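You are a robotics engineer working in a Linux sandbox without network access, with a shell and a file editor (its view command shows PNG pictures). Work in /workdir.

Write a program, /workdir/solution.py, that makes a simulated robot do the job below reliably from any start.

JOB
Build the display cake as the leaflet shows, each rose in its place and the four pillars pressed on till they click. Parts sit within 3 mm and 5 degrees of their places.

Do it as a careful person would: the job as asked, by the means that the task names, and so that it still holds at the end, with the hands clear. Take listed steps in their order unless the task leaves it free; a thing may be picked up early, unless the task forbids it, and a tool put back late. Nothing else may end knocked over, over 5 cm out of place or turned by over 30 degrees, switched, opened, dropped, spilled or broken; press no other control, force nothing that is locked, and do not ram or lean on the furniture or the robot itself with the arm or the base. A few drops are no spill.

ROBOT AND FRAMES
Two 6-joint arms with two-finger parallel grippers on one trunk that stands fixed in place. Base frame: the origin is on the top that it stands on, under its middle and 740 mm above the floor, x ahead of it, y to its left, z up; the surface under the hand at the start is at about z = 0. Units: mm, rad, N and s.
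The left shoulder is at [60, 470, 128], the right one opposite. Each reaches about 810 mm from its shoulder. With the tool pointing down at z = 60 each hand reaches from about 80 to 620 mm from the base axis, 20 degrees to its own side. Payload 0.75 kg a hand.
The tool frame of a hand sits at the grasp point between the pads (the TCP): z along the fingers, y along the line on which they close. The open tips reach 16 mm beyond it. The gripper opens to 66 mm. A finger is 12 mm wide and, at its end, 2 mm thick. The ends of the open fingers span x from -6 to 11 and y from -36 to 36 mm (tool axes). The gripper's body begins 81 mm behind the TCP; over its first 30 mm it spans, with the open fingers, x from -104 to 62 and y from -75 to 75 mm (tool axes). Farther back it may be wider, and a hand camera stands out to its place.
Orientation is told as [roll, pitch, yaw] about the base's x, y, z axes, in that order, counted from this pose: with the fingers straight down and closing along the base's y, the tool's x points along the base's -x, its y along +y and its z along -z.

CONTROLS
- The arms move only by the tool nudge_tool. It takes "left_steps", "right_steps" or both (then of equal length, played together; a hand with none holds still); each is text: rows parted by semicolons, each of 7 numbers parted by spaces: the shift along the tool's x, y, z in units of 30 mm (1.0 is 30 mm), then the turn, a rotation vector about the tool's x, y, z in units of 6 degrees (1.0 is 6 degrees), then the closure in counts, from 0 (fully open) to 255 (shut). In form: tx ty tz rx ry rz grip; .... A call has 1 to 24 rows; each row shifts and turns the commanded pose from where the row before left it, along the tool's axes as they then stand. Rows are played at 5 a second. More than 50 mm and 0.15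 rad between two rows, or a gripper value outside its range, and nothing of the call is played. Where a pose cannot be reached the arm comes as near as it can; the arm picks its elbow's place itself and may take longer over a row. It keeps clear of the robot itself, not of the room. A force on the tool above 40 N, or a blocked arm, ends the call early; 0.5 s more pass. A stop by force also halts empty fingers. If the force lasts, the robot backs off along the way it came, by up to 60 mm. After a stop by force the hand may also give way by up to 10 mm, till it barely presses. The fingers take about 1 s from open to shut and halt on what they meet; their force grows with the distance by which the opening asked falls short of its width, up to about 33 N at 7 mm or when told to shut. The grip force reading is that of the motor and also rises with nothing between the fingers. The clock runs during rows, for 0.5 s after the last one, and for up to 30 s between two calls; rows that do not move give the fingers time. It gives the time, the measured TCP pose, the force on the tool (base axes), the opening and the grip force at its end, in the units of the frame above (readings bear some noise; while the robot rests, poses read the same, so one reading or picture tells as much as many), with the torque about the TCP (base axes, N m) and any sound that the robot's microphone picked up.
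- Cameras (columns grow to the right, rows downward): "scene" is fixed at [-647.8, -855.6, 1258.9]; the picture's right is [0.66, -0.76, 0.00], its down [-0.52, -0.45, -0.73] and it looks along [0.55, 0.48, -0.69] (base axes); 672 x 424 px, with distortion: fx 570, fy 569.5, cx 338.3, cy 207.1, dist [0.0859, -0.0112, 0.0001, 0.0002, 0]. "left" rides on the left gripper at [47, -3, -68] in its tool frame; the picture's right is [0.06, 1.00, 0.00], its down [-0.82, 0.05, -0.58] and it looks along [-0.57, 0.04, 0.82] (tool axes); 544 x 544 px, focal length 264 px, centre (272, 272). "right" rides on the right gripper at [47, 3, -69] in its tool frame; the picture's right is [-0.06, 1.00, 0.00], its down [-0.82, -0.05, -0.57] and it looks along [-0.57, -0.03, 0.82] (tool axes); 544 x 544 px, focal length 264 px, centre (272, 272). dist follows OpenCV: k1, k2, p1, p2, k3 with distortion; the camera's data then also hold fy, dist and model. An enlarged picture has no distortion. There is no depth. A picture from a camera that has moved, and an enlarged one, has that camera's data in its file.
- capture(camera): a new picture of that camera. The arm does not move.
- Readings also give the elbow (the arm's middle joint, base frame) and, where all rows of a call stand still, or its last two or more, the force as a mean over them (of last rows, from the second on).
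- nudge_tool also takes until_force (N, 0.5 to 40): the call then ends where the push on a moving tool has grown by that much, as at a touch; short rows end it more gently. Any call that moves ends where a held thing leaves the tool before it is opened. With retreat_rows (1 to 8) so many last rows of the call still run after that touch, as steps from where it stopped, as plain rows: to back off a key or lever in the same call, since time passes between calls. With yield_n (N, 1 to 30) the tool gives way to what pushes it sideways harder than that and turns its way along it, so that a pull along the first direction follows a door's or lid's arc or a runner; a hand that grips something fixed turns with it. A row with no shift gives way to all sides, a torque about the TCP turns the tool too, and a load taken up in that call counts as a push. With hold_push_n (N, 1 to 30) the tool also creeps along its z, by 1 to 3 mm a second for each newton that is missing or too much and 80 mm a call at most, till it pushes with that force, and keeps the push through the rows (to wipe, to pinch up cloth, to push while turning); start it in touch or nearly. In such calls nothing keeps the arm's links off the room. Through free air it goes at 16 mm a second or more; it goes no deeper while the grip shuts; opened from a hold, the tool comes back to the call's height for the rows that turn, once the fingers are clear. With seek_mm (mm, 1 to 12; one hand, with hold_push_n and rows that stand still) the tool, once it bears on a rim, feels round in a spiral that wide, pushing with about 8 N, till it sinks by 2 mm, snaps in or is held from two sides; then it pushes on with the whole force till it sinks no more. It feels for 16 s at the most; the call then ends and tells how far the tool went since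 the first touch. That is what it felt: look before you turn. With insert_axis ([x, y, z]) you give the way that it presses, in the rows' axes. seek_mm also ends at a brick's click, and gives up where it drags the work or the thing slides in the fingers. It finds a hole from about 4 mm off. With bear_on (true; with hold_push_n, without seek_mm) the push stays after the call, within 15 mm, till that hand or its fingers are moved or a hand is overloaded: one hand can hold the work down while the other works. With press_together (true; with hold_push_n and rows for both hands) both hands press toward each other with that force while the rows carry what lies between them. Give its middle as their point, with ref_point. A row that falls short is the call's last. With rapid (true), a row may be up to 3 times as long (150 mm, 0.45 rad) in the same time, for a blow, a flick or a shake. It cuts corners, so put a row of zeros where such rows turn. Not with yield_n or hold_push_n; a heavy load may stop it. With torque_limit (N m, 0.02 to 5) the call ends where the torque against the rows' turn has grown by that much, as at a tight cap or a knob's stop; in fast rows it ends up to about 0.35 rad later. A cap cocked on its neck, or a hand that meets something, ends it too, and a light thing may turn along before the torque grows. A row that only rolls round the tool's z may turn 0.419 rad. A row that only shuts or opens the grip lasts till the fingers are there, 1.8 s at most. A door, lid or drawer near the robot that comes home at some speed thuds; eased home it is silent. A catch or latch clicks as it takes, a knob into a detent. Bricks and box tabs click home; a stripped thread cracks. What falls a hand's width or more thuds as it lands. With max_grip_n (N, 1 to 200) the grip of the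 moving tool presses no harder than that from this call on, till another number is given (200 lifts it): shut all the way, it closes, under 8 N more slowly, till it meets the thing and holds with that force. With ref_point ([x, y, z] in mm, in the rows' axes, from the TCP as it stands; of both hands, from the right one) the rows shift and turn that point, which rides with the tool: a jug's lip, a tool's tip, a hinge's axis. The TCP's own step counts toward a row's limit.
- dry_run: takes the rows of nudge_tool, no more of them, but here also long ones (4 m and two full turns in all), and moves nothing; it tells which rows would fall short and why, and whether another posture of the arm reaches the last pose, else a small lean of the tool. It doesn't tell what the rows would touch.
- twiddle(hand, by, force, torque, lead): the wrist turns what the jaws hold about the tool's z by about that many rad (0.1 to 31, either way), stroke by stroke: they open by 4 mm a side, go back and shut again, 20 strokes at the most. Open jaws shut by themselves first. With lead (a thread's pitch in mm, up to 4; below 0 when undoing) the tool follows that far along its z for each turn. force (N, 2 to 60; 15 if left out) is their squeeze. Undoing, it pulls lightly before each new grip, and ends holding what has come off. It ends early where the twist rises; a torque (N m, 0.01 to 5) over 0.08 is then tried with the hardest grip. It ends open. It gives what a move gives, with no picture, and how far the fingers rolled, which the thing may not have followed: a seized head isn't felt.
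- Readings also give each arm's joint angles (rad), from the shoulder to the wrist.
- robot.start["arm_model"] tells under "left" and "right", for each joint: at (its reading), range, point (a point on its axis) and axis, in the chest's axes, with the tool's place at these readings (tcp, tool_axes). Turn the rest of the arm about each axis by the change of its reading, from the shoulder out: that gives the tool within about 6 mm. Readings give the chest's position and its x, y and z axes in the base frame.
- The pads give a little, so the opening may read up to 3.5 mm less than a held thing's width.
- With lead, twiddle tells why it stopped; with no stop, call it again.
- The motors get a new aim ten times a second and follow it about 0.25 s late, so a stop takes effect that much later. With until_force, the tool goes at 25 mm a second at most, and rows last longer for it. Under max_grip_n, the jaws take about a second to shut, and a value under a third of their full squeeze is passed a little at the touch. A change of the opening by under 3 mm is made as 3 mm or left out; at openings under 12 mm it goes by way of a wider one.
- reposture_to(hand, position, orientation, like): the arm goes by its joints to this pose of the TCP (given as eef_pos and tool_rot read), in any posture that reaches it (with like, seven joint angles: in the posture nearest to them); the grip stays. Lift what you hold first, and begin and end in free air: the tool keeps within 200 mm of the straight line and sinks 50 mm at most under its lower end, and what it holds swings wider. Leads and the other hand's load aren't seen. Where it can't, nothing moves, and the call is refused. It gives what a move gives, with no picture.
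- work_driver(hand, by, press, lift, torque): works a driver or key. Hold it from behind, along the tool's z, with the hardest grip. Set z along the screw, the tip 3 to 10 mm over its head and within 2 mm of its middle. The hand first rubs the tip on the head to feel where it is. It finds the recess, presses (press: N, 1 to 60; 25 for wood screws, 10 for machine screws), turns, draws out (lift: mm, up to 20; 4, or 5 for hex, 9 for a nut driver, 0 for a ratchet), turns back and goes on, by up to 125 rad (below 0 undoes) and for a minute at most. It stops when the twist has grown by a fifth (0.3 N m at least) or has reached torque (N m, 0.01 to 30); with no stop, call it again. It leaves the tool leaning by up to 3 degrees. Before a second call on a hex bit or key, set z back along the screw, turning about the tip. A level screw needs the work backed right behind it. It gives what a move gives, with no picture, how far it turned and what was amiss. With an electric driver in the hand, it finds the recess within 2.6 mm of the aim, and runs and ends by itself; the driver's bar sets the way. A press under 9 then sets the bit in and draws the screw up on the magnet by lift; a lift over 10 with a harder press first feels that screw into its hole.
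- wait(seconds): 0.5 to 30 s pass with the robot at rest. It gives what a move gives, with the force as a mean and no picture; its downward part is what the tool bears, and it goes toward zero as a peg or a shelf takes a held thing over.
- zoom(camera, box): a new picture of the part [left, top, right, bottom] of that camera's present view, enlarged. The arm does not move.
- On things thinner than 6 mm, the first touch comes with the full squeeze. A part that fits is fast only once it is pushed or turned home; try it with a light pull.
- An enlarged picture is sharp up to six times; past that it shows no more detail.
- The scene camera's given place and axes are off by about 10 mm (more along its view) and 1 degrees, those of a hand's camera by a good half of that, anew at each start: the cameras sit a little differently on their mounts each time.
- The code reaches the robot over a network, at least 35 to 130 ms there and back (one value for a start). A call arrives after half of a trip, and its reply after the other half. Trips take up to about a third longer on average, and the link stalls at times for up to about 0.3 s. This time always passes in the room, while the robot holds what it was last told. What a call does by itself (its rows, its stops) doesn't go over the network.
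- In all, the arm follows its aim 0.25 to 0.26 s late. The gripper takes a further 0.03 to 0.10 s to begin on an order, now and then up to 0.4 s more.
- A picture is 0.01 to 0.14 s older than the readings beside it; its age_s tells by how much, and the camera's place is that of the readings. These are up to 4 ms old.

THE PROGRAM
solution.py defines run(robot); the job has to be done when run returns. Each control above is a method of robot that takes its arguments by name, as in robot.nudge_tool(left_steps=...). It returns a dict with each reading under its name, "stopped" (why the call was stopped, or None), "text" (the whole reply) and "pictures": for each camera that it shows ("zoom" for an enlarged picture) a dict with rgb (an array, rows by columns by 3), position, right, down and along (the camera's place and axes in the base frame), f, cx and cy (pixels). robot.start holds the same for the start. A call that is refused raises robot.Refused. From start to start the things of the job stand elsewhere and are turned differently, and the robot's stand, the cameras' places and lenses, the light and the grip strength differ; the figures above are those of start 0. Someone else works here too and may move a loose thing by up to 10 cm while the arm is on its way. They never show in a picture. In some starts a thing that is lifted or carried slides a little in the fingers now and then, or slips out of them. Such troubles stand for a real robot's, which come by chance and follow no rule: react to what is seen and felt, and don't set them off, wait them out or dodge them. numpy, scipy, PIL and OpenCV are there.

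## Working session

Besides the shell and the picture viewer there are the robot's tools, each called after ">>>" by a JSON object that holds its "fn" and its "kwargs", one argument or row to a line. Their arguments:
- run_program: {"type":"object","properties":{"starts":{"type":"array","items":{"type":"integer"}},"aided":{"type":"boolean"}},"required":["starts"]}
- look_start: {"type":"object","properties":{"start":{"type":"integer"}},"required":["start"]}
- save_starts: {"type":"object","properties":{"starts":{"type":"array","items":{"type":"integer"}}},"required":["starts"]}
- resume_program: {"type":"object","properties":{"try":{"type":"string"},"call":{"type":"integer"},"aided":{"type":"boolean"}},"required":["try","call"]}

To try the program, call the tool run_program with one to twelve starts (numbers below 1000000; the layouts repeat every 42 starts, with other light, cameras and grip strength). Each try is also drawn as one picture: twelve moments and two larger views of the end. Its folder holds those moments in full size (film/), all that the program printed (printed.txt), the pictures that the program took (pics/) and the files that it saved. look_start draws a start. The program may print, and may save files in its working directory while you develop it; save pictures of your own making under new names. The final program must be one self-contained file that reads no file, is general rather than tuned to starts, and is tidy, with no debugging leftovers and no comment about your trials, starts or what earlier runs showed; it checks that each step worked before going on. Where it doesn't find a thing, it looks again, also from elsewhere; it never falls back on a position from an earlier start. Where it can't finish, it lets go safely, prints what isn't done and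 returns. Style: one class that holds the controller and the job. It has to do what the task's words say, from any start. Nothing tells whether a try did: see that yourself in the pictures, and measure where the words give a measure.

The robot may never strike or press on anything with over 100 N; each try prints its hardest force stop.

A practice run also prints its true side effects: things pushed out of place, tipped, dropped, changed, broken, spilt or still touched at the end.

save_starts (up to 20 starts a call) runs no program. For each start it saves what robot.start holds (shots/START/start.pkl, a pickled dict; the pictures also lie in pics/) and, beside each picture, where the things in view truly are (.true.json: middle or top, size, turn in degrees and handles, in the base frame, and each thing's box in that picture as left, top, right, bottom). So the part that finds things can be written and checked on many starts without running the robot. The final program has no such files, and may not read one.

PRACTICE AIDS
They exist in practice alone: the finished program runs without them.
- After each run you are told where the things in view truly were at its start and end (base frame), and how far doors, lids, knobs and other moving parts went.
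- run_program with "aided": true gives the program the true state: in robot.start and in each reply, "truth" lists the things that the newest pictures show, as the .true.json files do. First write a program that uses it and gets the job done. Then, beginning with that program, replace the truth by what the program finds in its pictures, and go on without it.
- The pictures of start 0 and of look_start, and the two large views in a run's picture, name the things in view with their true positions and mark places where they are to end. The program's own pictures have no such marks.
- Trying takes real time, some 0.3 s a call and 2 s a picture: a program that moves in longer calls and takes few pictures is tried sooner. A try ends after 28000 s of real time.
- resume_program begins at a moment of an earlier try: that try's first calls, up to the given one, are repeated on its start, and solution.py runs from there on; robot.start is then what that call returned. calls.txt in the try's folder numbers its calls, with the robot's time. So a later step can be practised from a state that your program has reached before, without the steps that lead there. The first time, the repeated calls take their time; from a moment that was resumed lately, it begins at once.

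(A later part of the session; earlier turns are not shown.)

```bash
cd /workdir; wc -l src/*.py; cat dev/hooks.py; cat dev/x6.py dev/x10.py dev/mk.sh dev/ev.sh
```

```text
  154 src/a_geometry.py
  204 src/b_shapes.py
  179 src/c_vision.py
  260 src/d_finding.py
  374 src/e_motion.py
  145 src/f_survey.py
  457 src/g_handling.py
   79 src/h_job.py
    3 src/z_run.py
 1855 total


# ======================= development hooks
import pickle, time, traceback, os
np.set_printoptions(precision=2,suppress=True,linewidth=220)
def brief(pose):
    z=pose[:3,Z]; return '%s tilt %.1f az %.0f head %.1f'%(np.round(pose[:3,3],1),np.arccos(np.clip(z[2],-1,1))/DEG,np.arctan2(z[1],z[0])/DEG,heading(pose)/DEG)
def tw(p): return np.round(untwist(p)*[1,1,1,57.3,57.3,57.3],1)
def traced(name,show=lambda s,r,*a,**k:r,pre=None):
    def f(s,*a,**k):
        if pre: s.log('>',name,pre(s,*a,**k))
        t=time.process_time(); r=getattr(CakeBuilder,name)(s,*a,**k); t=time.process_time()-t
        s.log(name,show(s,r,*a,**k),'(%.0fs cpu)'%t if t>5 else ''); return r
    return f
LASTQ=[0]; _fit_pose=fit_pose
def fit_pose(*a,**k):
    r=_fit_pose(*a,**k); LASTQ[0]=r[1]; return r
class Dev(CakeBuilder):
    def __init__(s,robot,load=None):
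        s.lf=open('log.txt','w'); s.nv=0; s.ncall=-1; os.makedirs('views',exist_ok=True); s.trace=[]
        if load:
            state,start=pickle.load(open(load,'rb')); s.claim=dict.fromkeys(HANDS); s.lens={h:start['pictures'][h] for h in HANDS}
            s.built=[state['cake']]; s.clicks=s.knocks=0; vars(s).update(state); s.robot=robot; s.ncall-=1; s.note(robot.start)
            for t in s.things+[h for h in s.held.values() if h]:
                if t.kind in SHAPES: t.shape=SHAPES[t.kind]
                vars(t).setdefault('is_sure',True)
        else:
            robot.start["pictures"]=robot.start.get("pictures") or pickle.load(open("/workdir/shots/0/start.pkl","rb"))["pictures"]
            for h in HANDS: robot.start["pictures"].setdefault(h,pickle.load(open("/workdir/shots/0/start.pkl","rb"))["pictures"][h])
            super().__init__(robot)
        s.t0=time.time()
    def log(s,*a):
        print('[%d %.0f v%d]'%(s.ncall,s.reply['clock'],s.nv),*a,file=s.lf); s.lf.flush()
    def note(s,reply):
        super().note(reply); s.ncall+=1
        if hasattr(s,'command'): s.trace.append((s.ncall,dict(s.command),dict(s.joints),{k:v for k,v in reply.items() if k!='pictures'}))
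        lines=[l for l in reply['text'].split('\n') if not l.startswith(('left_','right_','chest','clock')) and 'joints allow' not in l]
        if 'passed its limit' in reply['text'] and s.ncall>0 and not globals().get('TOUGH'): s.log(lines); raise RuntimeError('force stop')
        if reply.get('stopped') or any(w in reply['text'] for w in ('out of reach','sound','click','thud','heard')): s.log('NOTE',reply.get('stopped'),lines)
    def look(s,hand,point=None,width=None):
        v=super().look(hand,point,width); s.ncall+=1; v.id=s.nv; s.nv+=1
        d=dict(vars(v)); d['rgb']=np.round(v.rgb/s.balance[hand]).astype(np.uint8); d['balance']=s.balance[hand]; d['state']=s.state()
        pickle.dump(d,open('views/%03d.pkl'%v.id,'wb')); return v
    def state(s):
        d={k:v for k,v in vars(s).items() if k not in('robot','lf','reply','trace')}
        d['lens']={h:{**l,'rgb':np.zeros((len(l['rgb']),0))} for h,l in s.lens.items()}; return d
    def save(s,name): pickle.dump((s.state(),{'pictures':s.state()['lens']}),open(name+'.pkl','wb')); s.log('SAVED',name)
    def sight_cake(s,view,sightings):
        r=super().sight_cake(view,sightings); s.sightings=sightings
        if not r: s.log('cake not seen',view.hand)
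        else: sightings[-1].id=view.id
        return r
    def travel(s,hand,tool):
        ok=super().travel(hand,tool)
        if not ok: s.log('travel failed',hand,tool[:3,3])
        return ok
    def report_cal(s):
        top=shift(z=PLATE_TOP)
        for h in HANDS:
            r=np.array([untwist(inverse(s.cake.pose@top)@s.tool(h,x.joints)@s.eye(h)@x.cake@top) for x in s.sightings if x.hand==h])
            e=s.errors[h]; s.log(h,len(r),'rms',np.sqrt((r**2).mean(0))*[1,1,1,1e3,1e3,1e3],'off',e[:6]/DEG,'cam',e[11:14],e[14:]/DEG)
        s.log('cake',brief(s.cake.pose))
    def report_things(s):
        for t in s.known(*LOOSE,'leaflet'): s.log('  ',t.kind,np.round(middle_of(t.shape,t.pose)),brief(t.pose))
    def prepare(s):
        r=super().prepare(); s.log('prepare',r,'misfit',s.misfit); s.report_cal(); s.save('cal'); return r
    def survey(s):
        r=super().survey(); s.log('survey',r,s.table.ravel()); s.report_things(); s.save('survey'); return r
    def add(s,kind,place):
        n=len(s.built); s.save('step%d'%n); s.log('=====',kind); s.place=place; r=super().add(kind,place); s.log('add',kind,r); return r
    def review(s,views):
        before=s.loose(); super().review(views)
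        for t in before:
            if not among(t,s.things): s.log('  lost',t.kind,brief(t.pose))
        for t in s.loose():
            if not among(t,before): s.log('  found',t.kind,brief(t.pose))
    def collect_near(s,views,kind,points):
        before=s.loose(); t=time.process_time(); super().collect_near(views,kind,points)
        s.log('collect_near',kind,len(views),len(points),[brief(t.pose) for t in s.loose() if not among(t,before)],'%.0fs'%(time.process_time()-t))
    read_leaflet=traced('read_leaflet'); follow_cake=traced('follow_cake',lambda s,r:brief(s.cake.pose),lambda s:brief(s.cake.pose))
    inspect=traced('inspect',lambda s,r,i:r and brief(r.pose))
    plan=traced('plan',lambda s,r,*a:r and (r.hand,r.is_final,float(r.family.width),float(r.family.opening),float(round(r.cost,2)),'grip',brief(r.grip),'target',brief(r.target)))
    pick=traced('pick',lambda s,r,i,m:(r,s.opening[m.hand],s.reply[m.hand+'_gripper_force']))
    watch=traced('watch'); push_clear=traced('push_clear',pre=lambda s,i:brief(i.pose))
    lower=traced('lower',lambda s,r,h,seat,*a:(float(round(r,1)),tw(inverse(seat)@s.tool(h)@s.held[h].pose),s.force[h]))
    def press(s,hand):
        s.pressing=True; r=super().press(hand); s.pressing=False; s.log('press',r); return r
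    def play(s,hand,path,**o):
        r=super().play(hand,path,**o)
        if getattr(s,'pressing',0):
            off=inverse(s.cake.pose@s.place)@s.tool(hand)@s.held[hand].pose
            s.log('   pressing',np.round(off[:3,3],1),'lean',np.round(off[:2,Z]/DEG,1),s.force[hand],np.round((s.command[hand]-s.joints[hand])*1e3),s.opening[hand])
        return r
    def permits(s,hand,tools):
        r=super().permits(hand,tools); s.ncall+=1
        if not r: s.log('not permitted',hand,brief(tools[-1]))
        return r
    fit_part=traced('fit_part'); put_down=traced('put_down',pre=lambda s,h,p:brief(p)); insert=traced('insert')
    def give_up(s,hand):
        if s.held[hand]:
            s.log('GIVE UP',hand,s.opening[hand]); s.nfail=getattr(s,'nfail',0)+1
            if s.nfail>globals().get('PATIENCE',2): raise RuntimeError('too many')
        super().give_up(hand)
    def handiest_turn(s,hand,place):
        r=super().handiest_turn(hand,place)
        if r is None or not np.allclose(r,place): s.log('turn changed',None if r is None else round(heading(inverse(place)@r)/DEG))
        return r
    def measure_in_hand(s,hand):
        p=s.held[hand].pose; r=super().measure_in_hand(hand); s.log('in hand',r,'%.2f'%LASTQ[0],'moved',tw(inverse(p)@s.held[hand].pose),'open',s.opening[hand]); return r
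    def measure_over_cake(s,hands,item,pose):
        cake=s.cake.pose; r=super().measure_over_cake(hands,item,pose); off=inverse(s.cake.pose@s.place)@r[0]
        s.log('over cake q=%.2f'%r[1],'at',np.round(off[:3,3],1),'lean',np.round(off[:2,Z]/DEG,1),'head %.1f'%(heading(off)/DEG),'surprise',tw(inverse(pose)@r[0]),'cake moved',tw(inverse(cake)@s.cake.pose)[[0,1,5]]); return r
def run(robot):
    c=Dev(robot,globals().get('LOAD'))
    try: experiment(c)
    except Exception: c.log(traceback.format_exc()); print(traceback.format_exc()[-600:])
    c.log('real time',time.time()-c.t0,'cpu',time.process_time()); pickle.dump(c.trace,open('trace.pkl','wb')); c.save('end')
PATIENCE=20; TOUGH=True
def experiment(c):
    if not globals().get('LOAD'): return c.run()
    n=len(c.built)-1
    for i,(kind,place) in enumerate(c.steps(['pink rose','yellow rose','white rose'])):
        if i>=n and not c.add(kind,place): break
    for h in HANDS: c.give_up(h); c.park(h)
PATIENCE=40; TOUGH=True
CHANCE=0.45
_pick=Dev.pick; _play=Dev.play; _add=Dev.add
def add(s,kind,place):
    s.armed=s.rng.random()<CHANCE; return _add(s,kind,place)
def pick(s,item,move):
    r=_pick(s,item,move)
    s.drop_in=int(s.rng.uniform(1,36)) if r and s.armed else None
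    return r
def play(s,hand,path,**o):
    n=getattr(s,'drop_in',None)
    if n is None or not s.held[hand]: return _play(s,hand,path,**o)
    if len(path)<n:
        s.drop_in-=len(path); return _play(s,hand,path,**o)
    s.drop_in=None; s.armed=False
    if not _play(s,hand,path[:n],**o): return False
    s.log('INJECTED DROP',s.held[hand].kind,brief(s.tool(hand)@s.held[hand].pose),'from cake',length((s.tool(hand)-s.cake.pose)[:2,3]))
    s.closure[hand]=int(np.clip(255*(1-(s.opening[hand]+14)/66),0,255)); _play(s,hand,np.array([s.command[hand]]*2))
    s.closure[hand]=255; _play(s,hand,np.array([s.command[hand]]*2))
    s.command[hand],s.trim[hand]=s.joints[hand],np.zeros(6)
    return False
Dev.add=add; Dev.pick=pick; Dev.play=play
def experiment(c):
    c.rng=np.random.default_rng(int(abs(c.reply['left_eef_pos'][0]*10)))
    c.run()
#!/bin/bash
cd /workdir; cat src/[a-h]_*.py dev/hooks.py dev/$1.py > solution.py; python -m py_compile solution.py
#!/bin/bash
for d in "$@"; do echo "## $d $(grep -c 'insert False' $d/log.txt) failed inserts, $(grep -c '> put_down' $d/log.txt) put downs, $(grep 'real time' $d/log.txt | awk '{print int($6)" real",int($8)" cpu"}')"; grep -E "INJECT|follow_cake|misfit|GIVE|lost|NOTE|travel failed|not permitted|cake not seen|collect_near|plan None|inspect None|pick \(False|watch None|push_clear|press False|in hand False|Error|add .* False" $d/log.txt | grep -v "heard: snap'\]" | cut -c1-${W:-150}; done
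```

```bash
cd /workdir; cat src/a_geometry.py src/b_shapes.py
```

```text
"""Builds the display cake with two arms, guided by the two hand cameras.

The arms are first calibrated on the bottom tier. Every part is then found by
fitting its outline to pictures, picked up, measured again in the hand, put in
its place and checked there. Lengths are in mm and poses are 4x4 matrices.
"""
import itertools
from types import SimpleNamespace as Record

import cv2
import numpy as np
from scipy import ndimage
from scipy.optimize import least_squares
from scipy.sparse.csgraph import dijkstra
from scipy.spatial.distance import cdist
from scipy.spatial.transform import Rotation

# ------------------------------------------------------------------ geometry

X, Y, Z = 0, 1, 2
DEG = np.pi / 180
DOWN = np.diag([-1.0, 1.0, -1.0, 1.0])


def turn(axis, angle):
    """Pose(s) turned about a coordinate axis."""
    angle = np.asarray(angle, float)
    pose = np.tile(np.eye(4), angle.shape + (1, 1))
    i, j = (axis + 1) % 3, (axis + 2) % 3
    pose[..., i, i] = pose[..., j, j] = np.cos(angle)
    pose[..., j, i] = np.sin(angle)
    pose[..., i, j] = -np.sin(angle)
    return pose


def shift(x=0.0, y=0.0, z=0.0):
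    """Pose(s) shifted along the coordinate axes."""
    offset = np.stack(np.broadcast_arrays(x, y, z), -1)
    pose = np.tile(np.eye(4), offset.shape[:-1] + (1, 1))
    pose[..., :3, 3] = offset
    return pose


def twist(step):
    """Pose from a shift and a rotation vector."""
    pose = np.eye(4)
    pose[:3, :3] = cv2.Rodrigues(np.array(step[3:6], float))[0]
    pose[:3, 3] = step[:3]
    return pose


def untwist(pose):
    """Shift and rotation vector of pose(s)."""
    rotation = Rotation.from_matrix(pose[..., :3, :3]).as_rotvec()
    return np.concatenate([pose[..., :3, 3], rotation], -1)


def inverse(pose):
    return np.linalg.inv(pose)


def carry(pose, points):
    """Points (n, 3) given in the frame(s) of pose, in the outer frame."""
    return np.asarray(points, float) @ np.swapaxes(pose[..., :3, :3], -1, -2) + pose[..., None, :3, 3]


def length(vectors):
    return np.linalg.norm(vectors, axis=-1)


def unit(vectors):
    return vectors / (length(vectors)[..., None] + 1e-12)


def grid(*axes):
    """All combinations of the given values, as one flat array for each axis."""
    return [a.ravel() for a in np.meshgrid(*axes, indexing="ij")]


def among(item, items):
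    return any(item is other for other in items)


def apart(first, last, lever):
    """Distance between poses; a turn counts as the way that it makes at a lever (mm)."""
    return length(untwist(inverse(first) @ last) * (1, 1, 1, lever, lever, lever))


def between(first, last, count):
    """Poses on the straight way from first to last, without first."""
    step = untwist(inverse(first) @ last)
    return np.array([first @ twist(step * t) for t in np.arange(1, count + 1) / count])


# ---------------------------------------------------------------------- arms

HANDS = ("left", "right")
OTHER = {"left": "right", "right": "left"}
SIDE = {"left": -1.0, "right": 1.0}
SHOULDER = {"left": np.array([60, 470, 127.9]), "right": np.array([60, -470, 127.9])}
ELBOW, FOREARM, HAND_LENGTH = (59.55, 0.0, 300.0), 300.0, 199.7
JOINT_LOW = np.array([-1.2, -1.5, 0.55, -2.9, 0.18, -2.95])
JOINT_HIGH = np.array([1.33, 1.15, 2.8, 2.9, 2.1, 2.95])
JOINT_MARGIN = np.array([0.25, 0.25, 0.4, 0.25, 0.25, 0.25])
JOINT_FRICTION = np.array([3.0, 9.0, 7.0, 2.0, 3.5, 2.0]) * 1e-3
JOINT_STIFFNESS = np.array([43.0, 265.0, 227.0, 10.0, 37.0, 10.0]) * 1e3
JOINT_WEIGHT = np.array([1.0, 1.0, 0.8, 0.3, 0.4, 0.2])
POSTURE_WEIGHT = np.array([2.0, 1.5, 1.0, 0.8, 1.0, 0.6])
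# How large an arm's errors may be: six joint offsets, shift and tilt of its
# base, shift and turn of its camera.
ERROR_SPREAD = np.array([0.05] * 6 + [3.0] * 3 + [0.007] * 2 + [4.0] * 3 + [0.01] * 3)
CALIBRATION_VIEWS = 10
FULL_OPENING = 66.0
FAR = 30.0


def arm_links(hand, joints):
    """Poses of the upper arm, the forearm and the tool for joint angles (..., 6)."""
    side, q = SIDE[hand], np.moveaxis(joints, -1, 0)
    upper = shift(*SHOULDER[hand]) @ turn(Z, side * q[0]) @ turn(Y, q[1])
    fore = upper @ shift(*ELBOW) @ turn(Y, q[2])
    wrist = fore @ shift(z=FOREARM) @ turn(Z, side * q[3]) @ turn(Y, q[4]) @ turn(Z, side * q[5])
    return upper, fore, wrist @ shift(z=HAND_LENGTH)


def arm_joints(hand, tool):
    """Joint angles, elbow up, for tool pose(s); an arm that falls short is stretched."""
    side, upper, kink = SIDE[hand], np.hypot(ELBOW[0], ELBOW[2]), np.arctan2(ELBOW[0], ELBOW[2])
    wrist = tool[..., :3, 3] - HAND_LENGTH * tool[..., :3, Z] - SHOULDER[hand]
    swing = np.arctan2(wrist[..., Y], wrist[..., X])
    bend = np.arccos(np.clip((length(wrist) ** 2 - upper ** 2 - FOREARM ** 2) / (2 * upper * FOREARM), -1, 1))
    lean = (np.arctan2(length(wrist[..., :2]), wrist[..., Z])
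            - np.arctan2(FOREARM * np.sin(bend), upper + FOREARM * np.cos(bend)))
    m = turn(Y, -lean - bend) @ turn(Z, -swing) @ tool
    return np.stack([side * swing, lean - kink, bend + kink, side * np.arctan2(m[..., 1, 2], m[..., 0, 2]),
                     np.arccos(np.clip(m[..., 2, 2], -1, 1)), side * np.arctan2(m[..., 2, 1], -m[..., 2, 0])], -1)


def finger_balls(opening):
    """Balls (x, y, z, radius) that fill the two fingers, in the tool frame."""
    depth, across, side = grid([1.5, 6, 11, 17, 24, 32, 42, 53, 65, 77, 88], (-1, 1), (-1, 1))
    radius = np.clip(1 + 0.14 * depth, 1.5, 10)
    half_width = np.clip(6 + 0.316 * depth, 11 * across, 30)
    return np.stack([across * (half_width - radius), side * (opening / 2 + 0.09 * depth + radius),
                     16 - depth, radius], 1)


HAND_BALLS = np.array([(x, y, -96, 18) for x in (-10, 10) for y in (-60, -30, 0, 30, 60)]
                      + [(x, y, z, 15) for x, z in ((-96, -111), (-78, -119)) for y in (-10, 10)]
                      + [(47, 0, -68, 14), (-50, 0, -128, 18), (0, 0, -130, 34), (0, 0, -165, 34),
                         (0, 0, -200, 42)], float)
UPPER_BALLS = np.array([(0, 0, z, 32) for z in (150, 200, 250)] + [(15, 0, 300, 38), (60, 0, 300, 38)], float)
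FORE_BALLS = np.array([(0, 0, z, 34) for z in (60, 110, 160, 210, 260)], float)

# -------------------------------------------------------------------- shapes
# A shape is a list of convex pieces of one colour each. Its frame has the
# origin under its middle and z up, as the thing stands in the finished cake.


def piece(colour, points, is_round=False, slack=0.0):
    """A convex piece; slack is how far (mm) the real outline strays from it."""
    points = np.asarray(points, float)
    low, high = points.min(0), points.max(0)
    return Record(colour=colour, points=points, middle=(low + high) / 2, half=(high - low) / 2,
                  is_round=is_round, slack=slack)


def lathe(colour, profile, at=(0.0, 0.0), slack=0.0):
    """A round piece from its profile of (radius, height) pairs."""
    angle = np.arange(64) * 2 * np.pi / 64
    rings = [np.stack([at[0] + r * np.cos(angle), at[1] + r * np.sin(angle), z + 0 * angle], 1) for r, z in profile]
    return piece(colour, np.vstack(rings), True, slack)


def box(colour, xs, ys, zs):
    return piece(colour, list(itertools.product(xs, ys, zs)))


def rose_shape(colour, size):
    """A rose: stem, calyx and head, the last two scaled to its size."""
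    def scaled(profile):
        return [(r * size, STEM + z * size) for r, z in profile]
    return [lathe("white", [(2.2, 0), (4.0, 3.1), (4.0, STEM)]),
            lathe("green", scaled([(10.8, 0), (16, 3.25)]), slack=0.1),
            lathe(colour, scaled([(12.9, 3.25), (20.7, 19.7), (14, 24.7), (5, 27)]), slack=1.3)]


def heart_half(side):
    lobe = [(11.1 + 11.25 * np.cos(a), 50.4 + 11.25 * np.sin(a)) for a in np.arange(-50, 161, 15) * DEG]
    return piece("gold", [(x, side * y, z) for y, z in [(0, 22.5), (0, 50), *lobe] for x in (-6, 6)], slack=0.2)


def finger_shape(opening):
    """The two fingers, in the tool frame."""
    sections = ((17, 6.5, 0, 2), (-60, 30, 7, 26), (-76, 30, 8, 28))
    return [piece("none", [(x, side * (opening / 2 + out), z) for z, half, *outs in sections
                           for x in (-half, half) for out in outs]) for side in (-1, 1)]


STEM = 16.0
TIER_TOP, PLATE_TOP, PLATE_RADIUS, SOCKET_RING = 82.0, 86.0, 67.95, 87.0
PILLAR_HEIGHT, PIN, UPPER_PLATE, TOP_TIER, PLUG = 75.0, 8.0, 4.0, 48.0, 11.0
PEGS = [(x, y) for x in (36.0, -36.0) for y in (36.0, -36.0)]
SOCKETS = [(-SOCKET_RING * np.cos(a * DEG), SOCKET_RING * np.sin(a * DEG)) for a in (38, 0, -38)]
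SMALL_ROSES = ("pink rose", "yellow rose", "white rose")

SHAPES = {
    "bottom tier": [lathe("board", [(124.75, 11.1)], slack=0.4),
                    lathe("none", [(114, 12), (114, 23)]),
                    lathe("brown", [(105.05, 23), (105.05, 78.7), (104.6, 80.3), (103.5, 81.4), (101.9, 81.8)]),
                    lathe("white", [(PLATE_RADIUS, PLATE_TOP)]),
                    lathe("hole", [(4.45, PLATE_TOP + 0.01)])]
    + [lathe("white", [(7.6, TIER_TOP + 0.75)], at) for at in SOCKETS]
    + [lathe("pearl", [(3.95, PLATE_TOP), (3.95, 96), (2.9, 98)], at, slack=0.1) for at in PEGS],
    "red rose": rose_shape("red", 1.0),
    **{kind: rose_shape(kind.split()[0], 0.75) for kind in SMALL_ROSES},
    "pillar": [lathe("white", [(12.5, 0), (12.5, 5), (9, 10.9)]),
               lathe("white", [(9, 10.9), (7.5, 63.8)], slack=0.1),
               lathe("white", [(7.5, 63.8), (11, 69.8), (11, PILLAR_HEIGHT)])],
    "upper plate": [lathe("ivory", [(66.8, PIN), (66.8, PIN + UPPER_PLATE)], slack=0.8),
                    lathe("pearl", [(14.25, PIN + UPPER_PLATE), (14.25, 32), (13, 34)], slack=0.1)]
    + [lathe("ivory", [(2.5, 0), (4, 2), (4, PIN)], at) for at in PEGS],
    "top tier": [lathe("pearl", [(50.6, 0), (52.7, 0.9), (53.6, 3), (52.7, 5.1), (50.6, 6)], slack=0.5),
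                 lathe("brown", [(50, 6), (50, 18.2)], slack=0.2),
                 lathe("gold", [(50.4, 18.2), (50.4, 30.3)]),
                 lathe("brown", [(50, 30.3), (50, 44.3), (48.9, 46.9), (46.3, TOP_TIER)]),
                 lathe("hole", [(15, TOP_TIER + 0.01)], slack=0.5)],
    "topper": [lathe("gold", [(13.3, 0), (14.6, 2), (14.6, PLUG)]),
               lathe("gold", [(20.9, PLUG), (20.9, 13.7), (19.9, 14.7)]),
               lathe("gold", [(5.5, 14.7), (3.5, 26)]), heart_half(1), heart_half(-1)],
    "block": [box("wood", (-28, 28), (-120, 120), (0, 24))],
    "leaflet": [box("white", (0, 1), (-210, 210), (4, 297)),
                piece("none", [(x, y, z) for x, z in ((1, 4), (1, 297), (240, 122)) for y in (-212, 212)])],
}

LEAFLET_LEAN = 27 * DEG
# The level tops on which a part may come to lie: their heights over each thing's origin, and their radii.
TOPS = {"bottom tier": (TIER_TOP + 2, 110), "upper plate": (PIN + UPPER_PLATE, 70), "top tier": (TOP_TIER, 50),
        "block": (24, 120)}

# The loose things: how many there are, their main colour, the tilts (degrees)
# at which they can rest, the usual one first, and the turn about their axis after which they look alike.
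LOOSE = {
    "block": Record(count=1, colour="wood", tilts=(0,), period=180),
    "upper plate": Record(count=1, colour="white", tilts=(0, 45), period=0),
    "top tier": Record(count=1, colour="brown", tilts=(0,), period=0),
    "topper": Record(count=1, colour="gold", tilts=(0, 108), period=180),
    "pillar": Record(count=4, colour="white", tilts=(91, 0, 180), period=0),
    "red rose": Record(count=1, colour="red", tilts=(90, 180, 138, 55, 0), period=0),
    **{kind: Record(count=1, colour=kind.split()[0], tilts=(0, 55, 90, 138, 180), period=0) for kind in SMALL_ROSES},
}
# The trunk and the arms' bases, and the room that is kept clear until the table has been seen.
FIXTURES = [lathe("none", [(48, 0), (48, 800)])] + [lathe("none", [(radius, 0), (radius, height)], SHOULDER[hand][:2])
                                                    for hand in HANDS for radius, height in ((111, 36), (80, 160))]
UNKNOWN_TABLE = [box("none", (-100, 700), (-700, 700), (0, 125))]
UNKNOWN_LEAFLET = [box("none", (0, 200), (-700, 700), (0, 310))]


def depth_outside(solid, points):
    """Distance of points (in the shape's frame) from a piece's bounding box or cylinder."""
    offset = abs(points - solid.middle)
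    over = offset - solid.half
    if solid.is_round:
        over = np.stack([length(offset[..., :2]) - solid.half[X], over[..., Z]], -1)
    return length(np.maximum(over, 0)) + np.minimum(over.max(-1), 0)


def shape_balls(shape):
    """Small balls on a shape's corners, to check it for collisions while it is carried."""
    points = np.vstack([p.points[::4 if p.half[X] > 30 else 8 if p.is_round else 1] for p in shape])
    return np.c_[points, np.zeros(len(points))]


def corners(shape):
    return np.vstack([p.points for p in shape])


def middle_of(shape, pose):
    points = corners(shape)
    return carry(pose, [(points.min(0) + points.max(0)) / 2])[0]


def span_of(shape):
    return np.ptp(corners(shape), axis=0).max()


def resting(kind, tilt):
    """Poses in which a thing rests at a tilt on a level surface, with its middle over the origin."""
    shape, pose = SHAPES[kind], turn(Y, tilt * DEG)
    pose = shift(-middle_of(shape, pose)[X], 0, -carry(pose, corners(shape))[:, Z].min()) @ pose
    return turn(Z, np.arange(0, 360 if tilt % 180 else LOOSE[kind].period or 1, 20) * DEG) @ pose


def thing(kind, pose, shape=None, score=1.0, is_sure=True):
    return Record(kind=kind, pose=pose, shape=shape or SHAPES[kind], score=score, is_sure=is_sure)


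def merged(things, frame):
    """Things as one shape in a frame."""
    return [piece(p.colour, carry(inverse(frame) @ item.pose, p.points), p.is_round, p.slack)
            for item in things for p in item.shape]


# --------------------------------------------------------------------- grips


FINGER_ROOM, TIGHT_ROOM, LIFT, HOVER = 8.0, 4.0, 45.0, 28.0
ACROSS = (90, -90, 75, 105, -75, -105, 60, 120, -60, -120, 135, -135, 45, -45)
ALONG = (180, 0, 155, -155, 25, -25)
COARSE, FINE = range(0, 360, 15), range(0, 360, 5)


def grips(width, heights, leans, backs, spins=COARSE, aside=0.0, skews=(0,), room=FINGER_ROOM, is_final=True):
    """A family of ways to hold a part, each with one tool pose (in the part's frame) for each spin about its axis.

    The fingers cross the part's axis at a height, leaning from it with the camera on the lower side, drawn back
    by some mm and rolled by a skew. The first values are preferred. Final grips leave the part free to be fitted.
    """
    height, lean, back, skew = (values[:, None] for values in grid(heights, leans, backs, skews))
    ranks = grid(range(len(heights)), np.minimum(range(len(leans)), 4), range(len(backs)), 12 * np.not_equal(skews, 0))
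    return Record(width=width, opening=min(width + 2 * room, FULL_OPENING), is_final=is_final,
                  costs=0.25 * sum(ranks) + FINGER_ROOM - room,
                  tools=turn(Z, np.array(spins) * DEG) @ shift(0, aside, height) @ turn(Y, -lean * DEG) @ DOWN
                  @ shift(z=-back) @ turn(Z, skew * DEG))


def rose_grips(width, height, backs, size):
    """Ways to shift a rose on the table: by its head, also in tight places and askew, or from end to end."""
    return [grips(width, (height,), ACROSS + ALONG, backs, room=room, is_final=False)
            for room in (FINGER_ROOM, TIGHT_ROOM)] + [
        grips(1.07 * width, (height,), ACROSS, backs[:1], skews=(35, -35), room=7.5, is_final=False),
        grips(size, (size / 2,), (90, -90), backs, FINE, skews=(90, -90), room=6, is_final=False)]


# For each part: the tilts at which it is put down on the table, how deep it goes into its seat, the turn after
# which it fits again, how hard it is squeezed, the elevations from which it is watched, and its grips.
HANDLING = {
    "red rose": Record(rests=(90,), depth=STEM, period=15, squeeze=6, watch=(8, 35), grips=[
        grips(37, (35,), (50, 45, 55, 40, 30, 20), (7,)), *rose_grips(37, 29, (6, 9), 42)]),
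    **{kind: Record(rests=(90, 55, 0), depth=STEM, period=15, squeeze=6, watch=(8, 35), grips=[
        grips(28, (32,), (40, 45, 30, 50, 20), (9,)), *rose_grips(28, 26, (8, 11), 36)]) for kind in SMALL_ROSES},
    "pillar": Record(rests=(91,), depth=12, period=15, squeeze=200, watch=(8, 35), grips=[
        grips(17, (43, 36), (50, 55, 45, 60, 40), (10,)),
        *(grips(17, (36, 27, 48), ACROSS, (10, 13), FINE, room=room, is_final=False)
          for room in (FINGER_ROOM, TIGHT_ROOM)),
        grips(19, (58, 17), ACROSS, (10, 13), FINE, room=TIGHT_ROOM + 1, is_final=False),
        grips(19, (36, 27, 48), ACROSS, (10,), skews=(30, -30), is_final=False)]),
    "upper plate": Record(rests=(0,), depth=PIN, period=90, squeeze=200, watch=(-2, 2), grips=[
        grips(28.5, (28,), (25, 35, 15, 45), (7,))]),
    "top tier": Record(rests=(0,), depth=22, period=15, squeeze=6, watch=(8, 35), grips=[
        grips(40, (TOP_TIER,), (15, 25, 35), (5,), aside=aside) for aside in (30.5, -30.5)]),
    "topper": Record(rests=(0,), depth=PLUG, period=180, squeeze=15, watch=(8, 35), grips=[
        grips(12, (45,), (45, 55, 35, 65, 25), (6,), (90, 270)),
        grips(12, (45,), (0, -25, -45, -65, 90, -90), (6,), (90, 270), is_final=False),
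        grips(44.7, (50.4,), (65, -65, 55, -55, 45, -45, 80, -80, 108, -108, 135, -135), (9, 12), (0, 180),
              is_final=False),
        grips(41.8, (13,), ACROSS, (9, 12), (0, 180), is_final=False)]),
}
```

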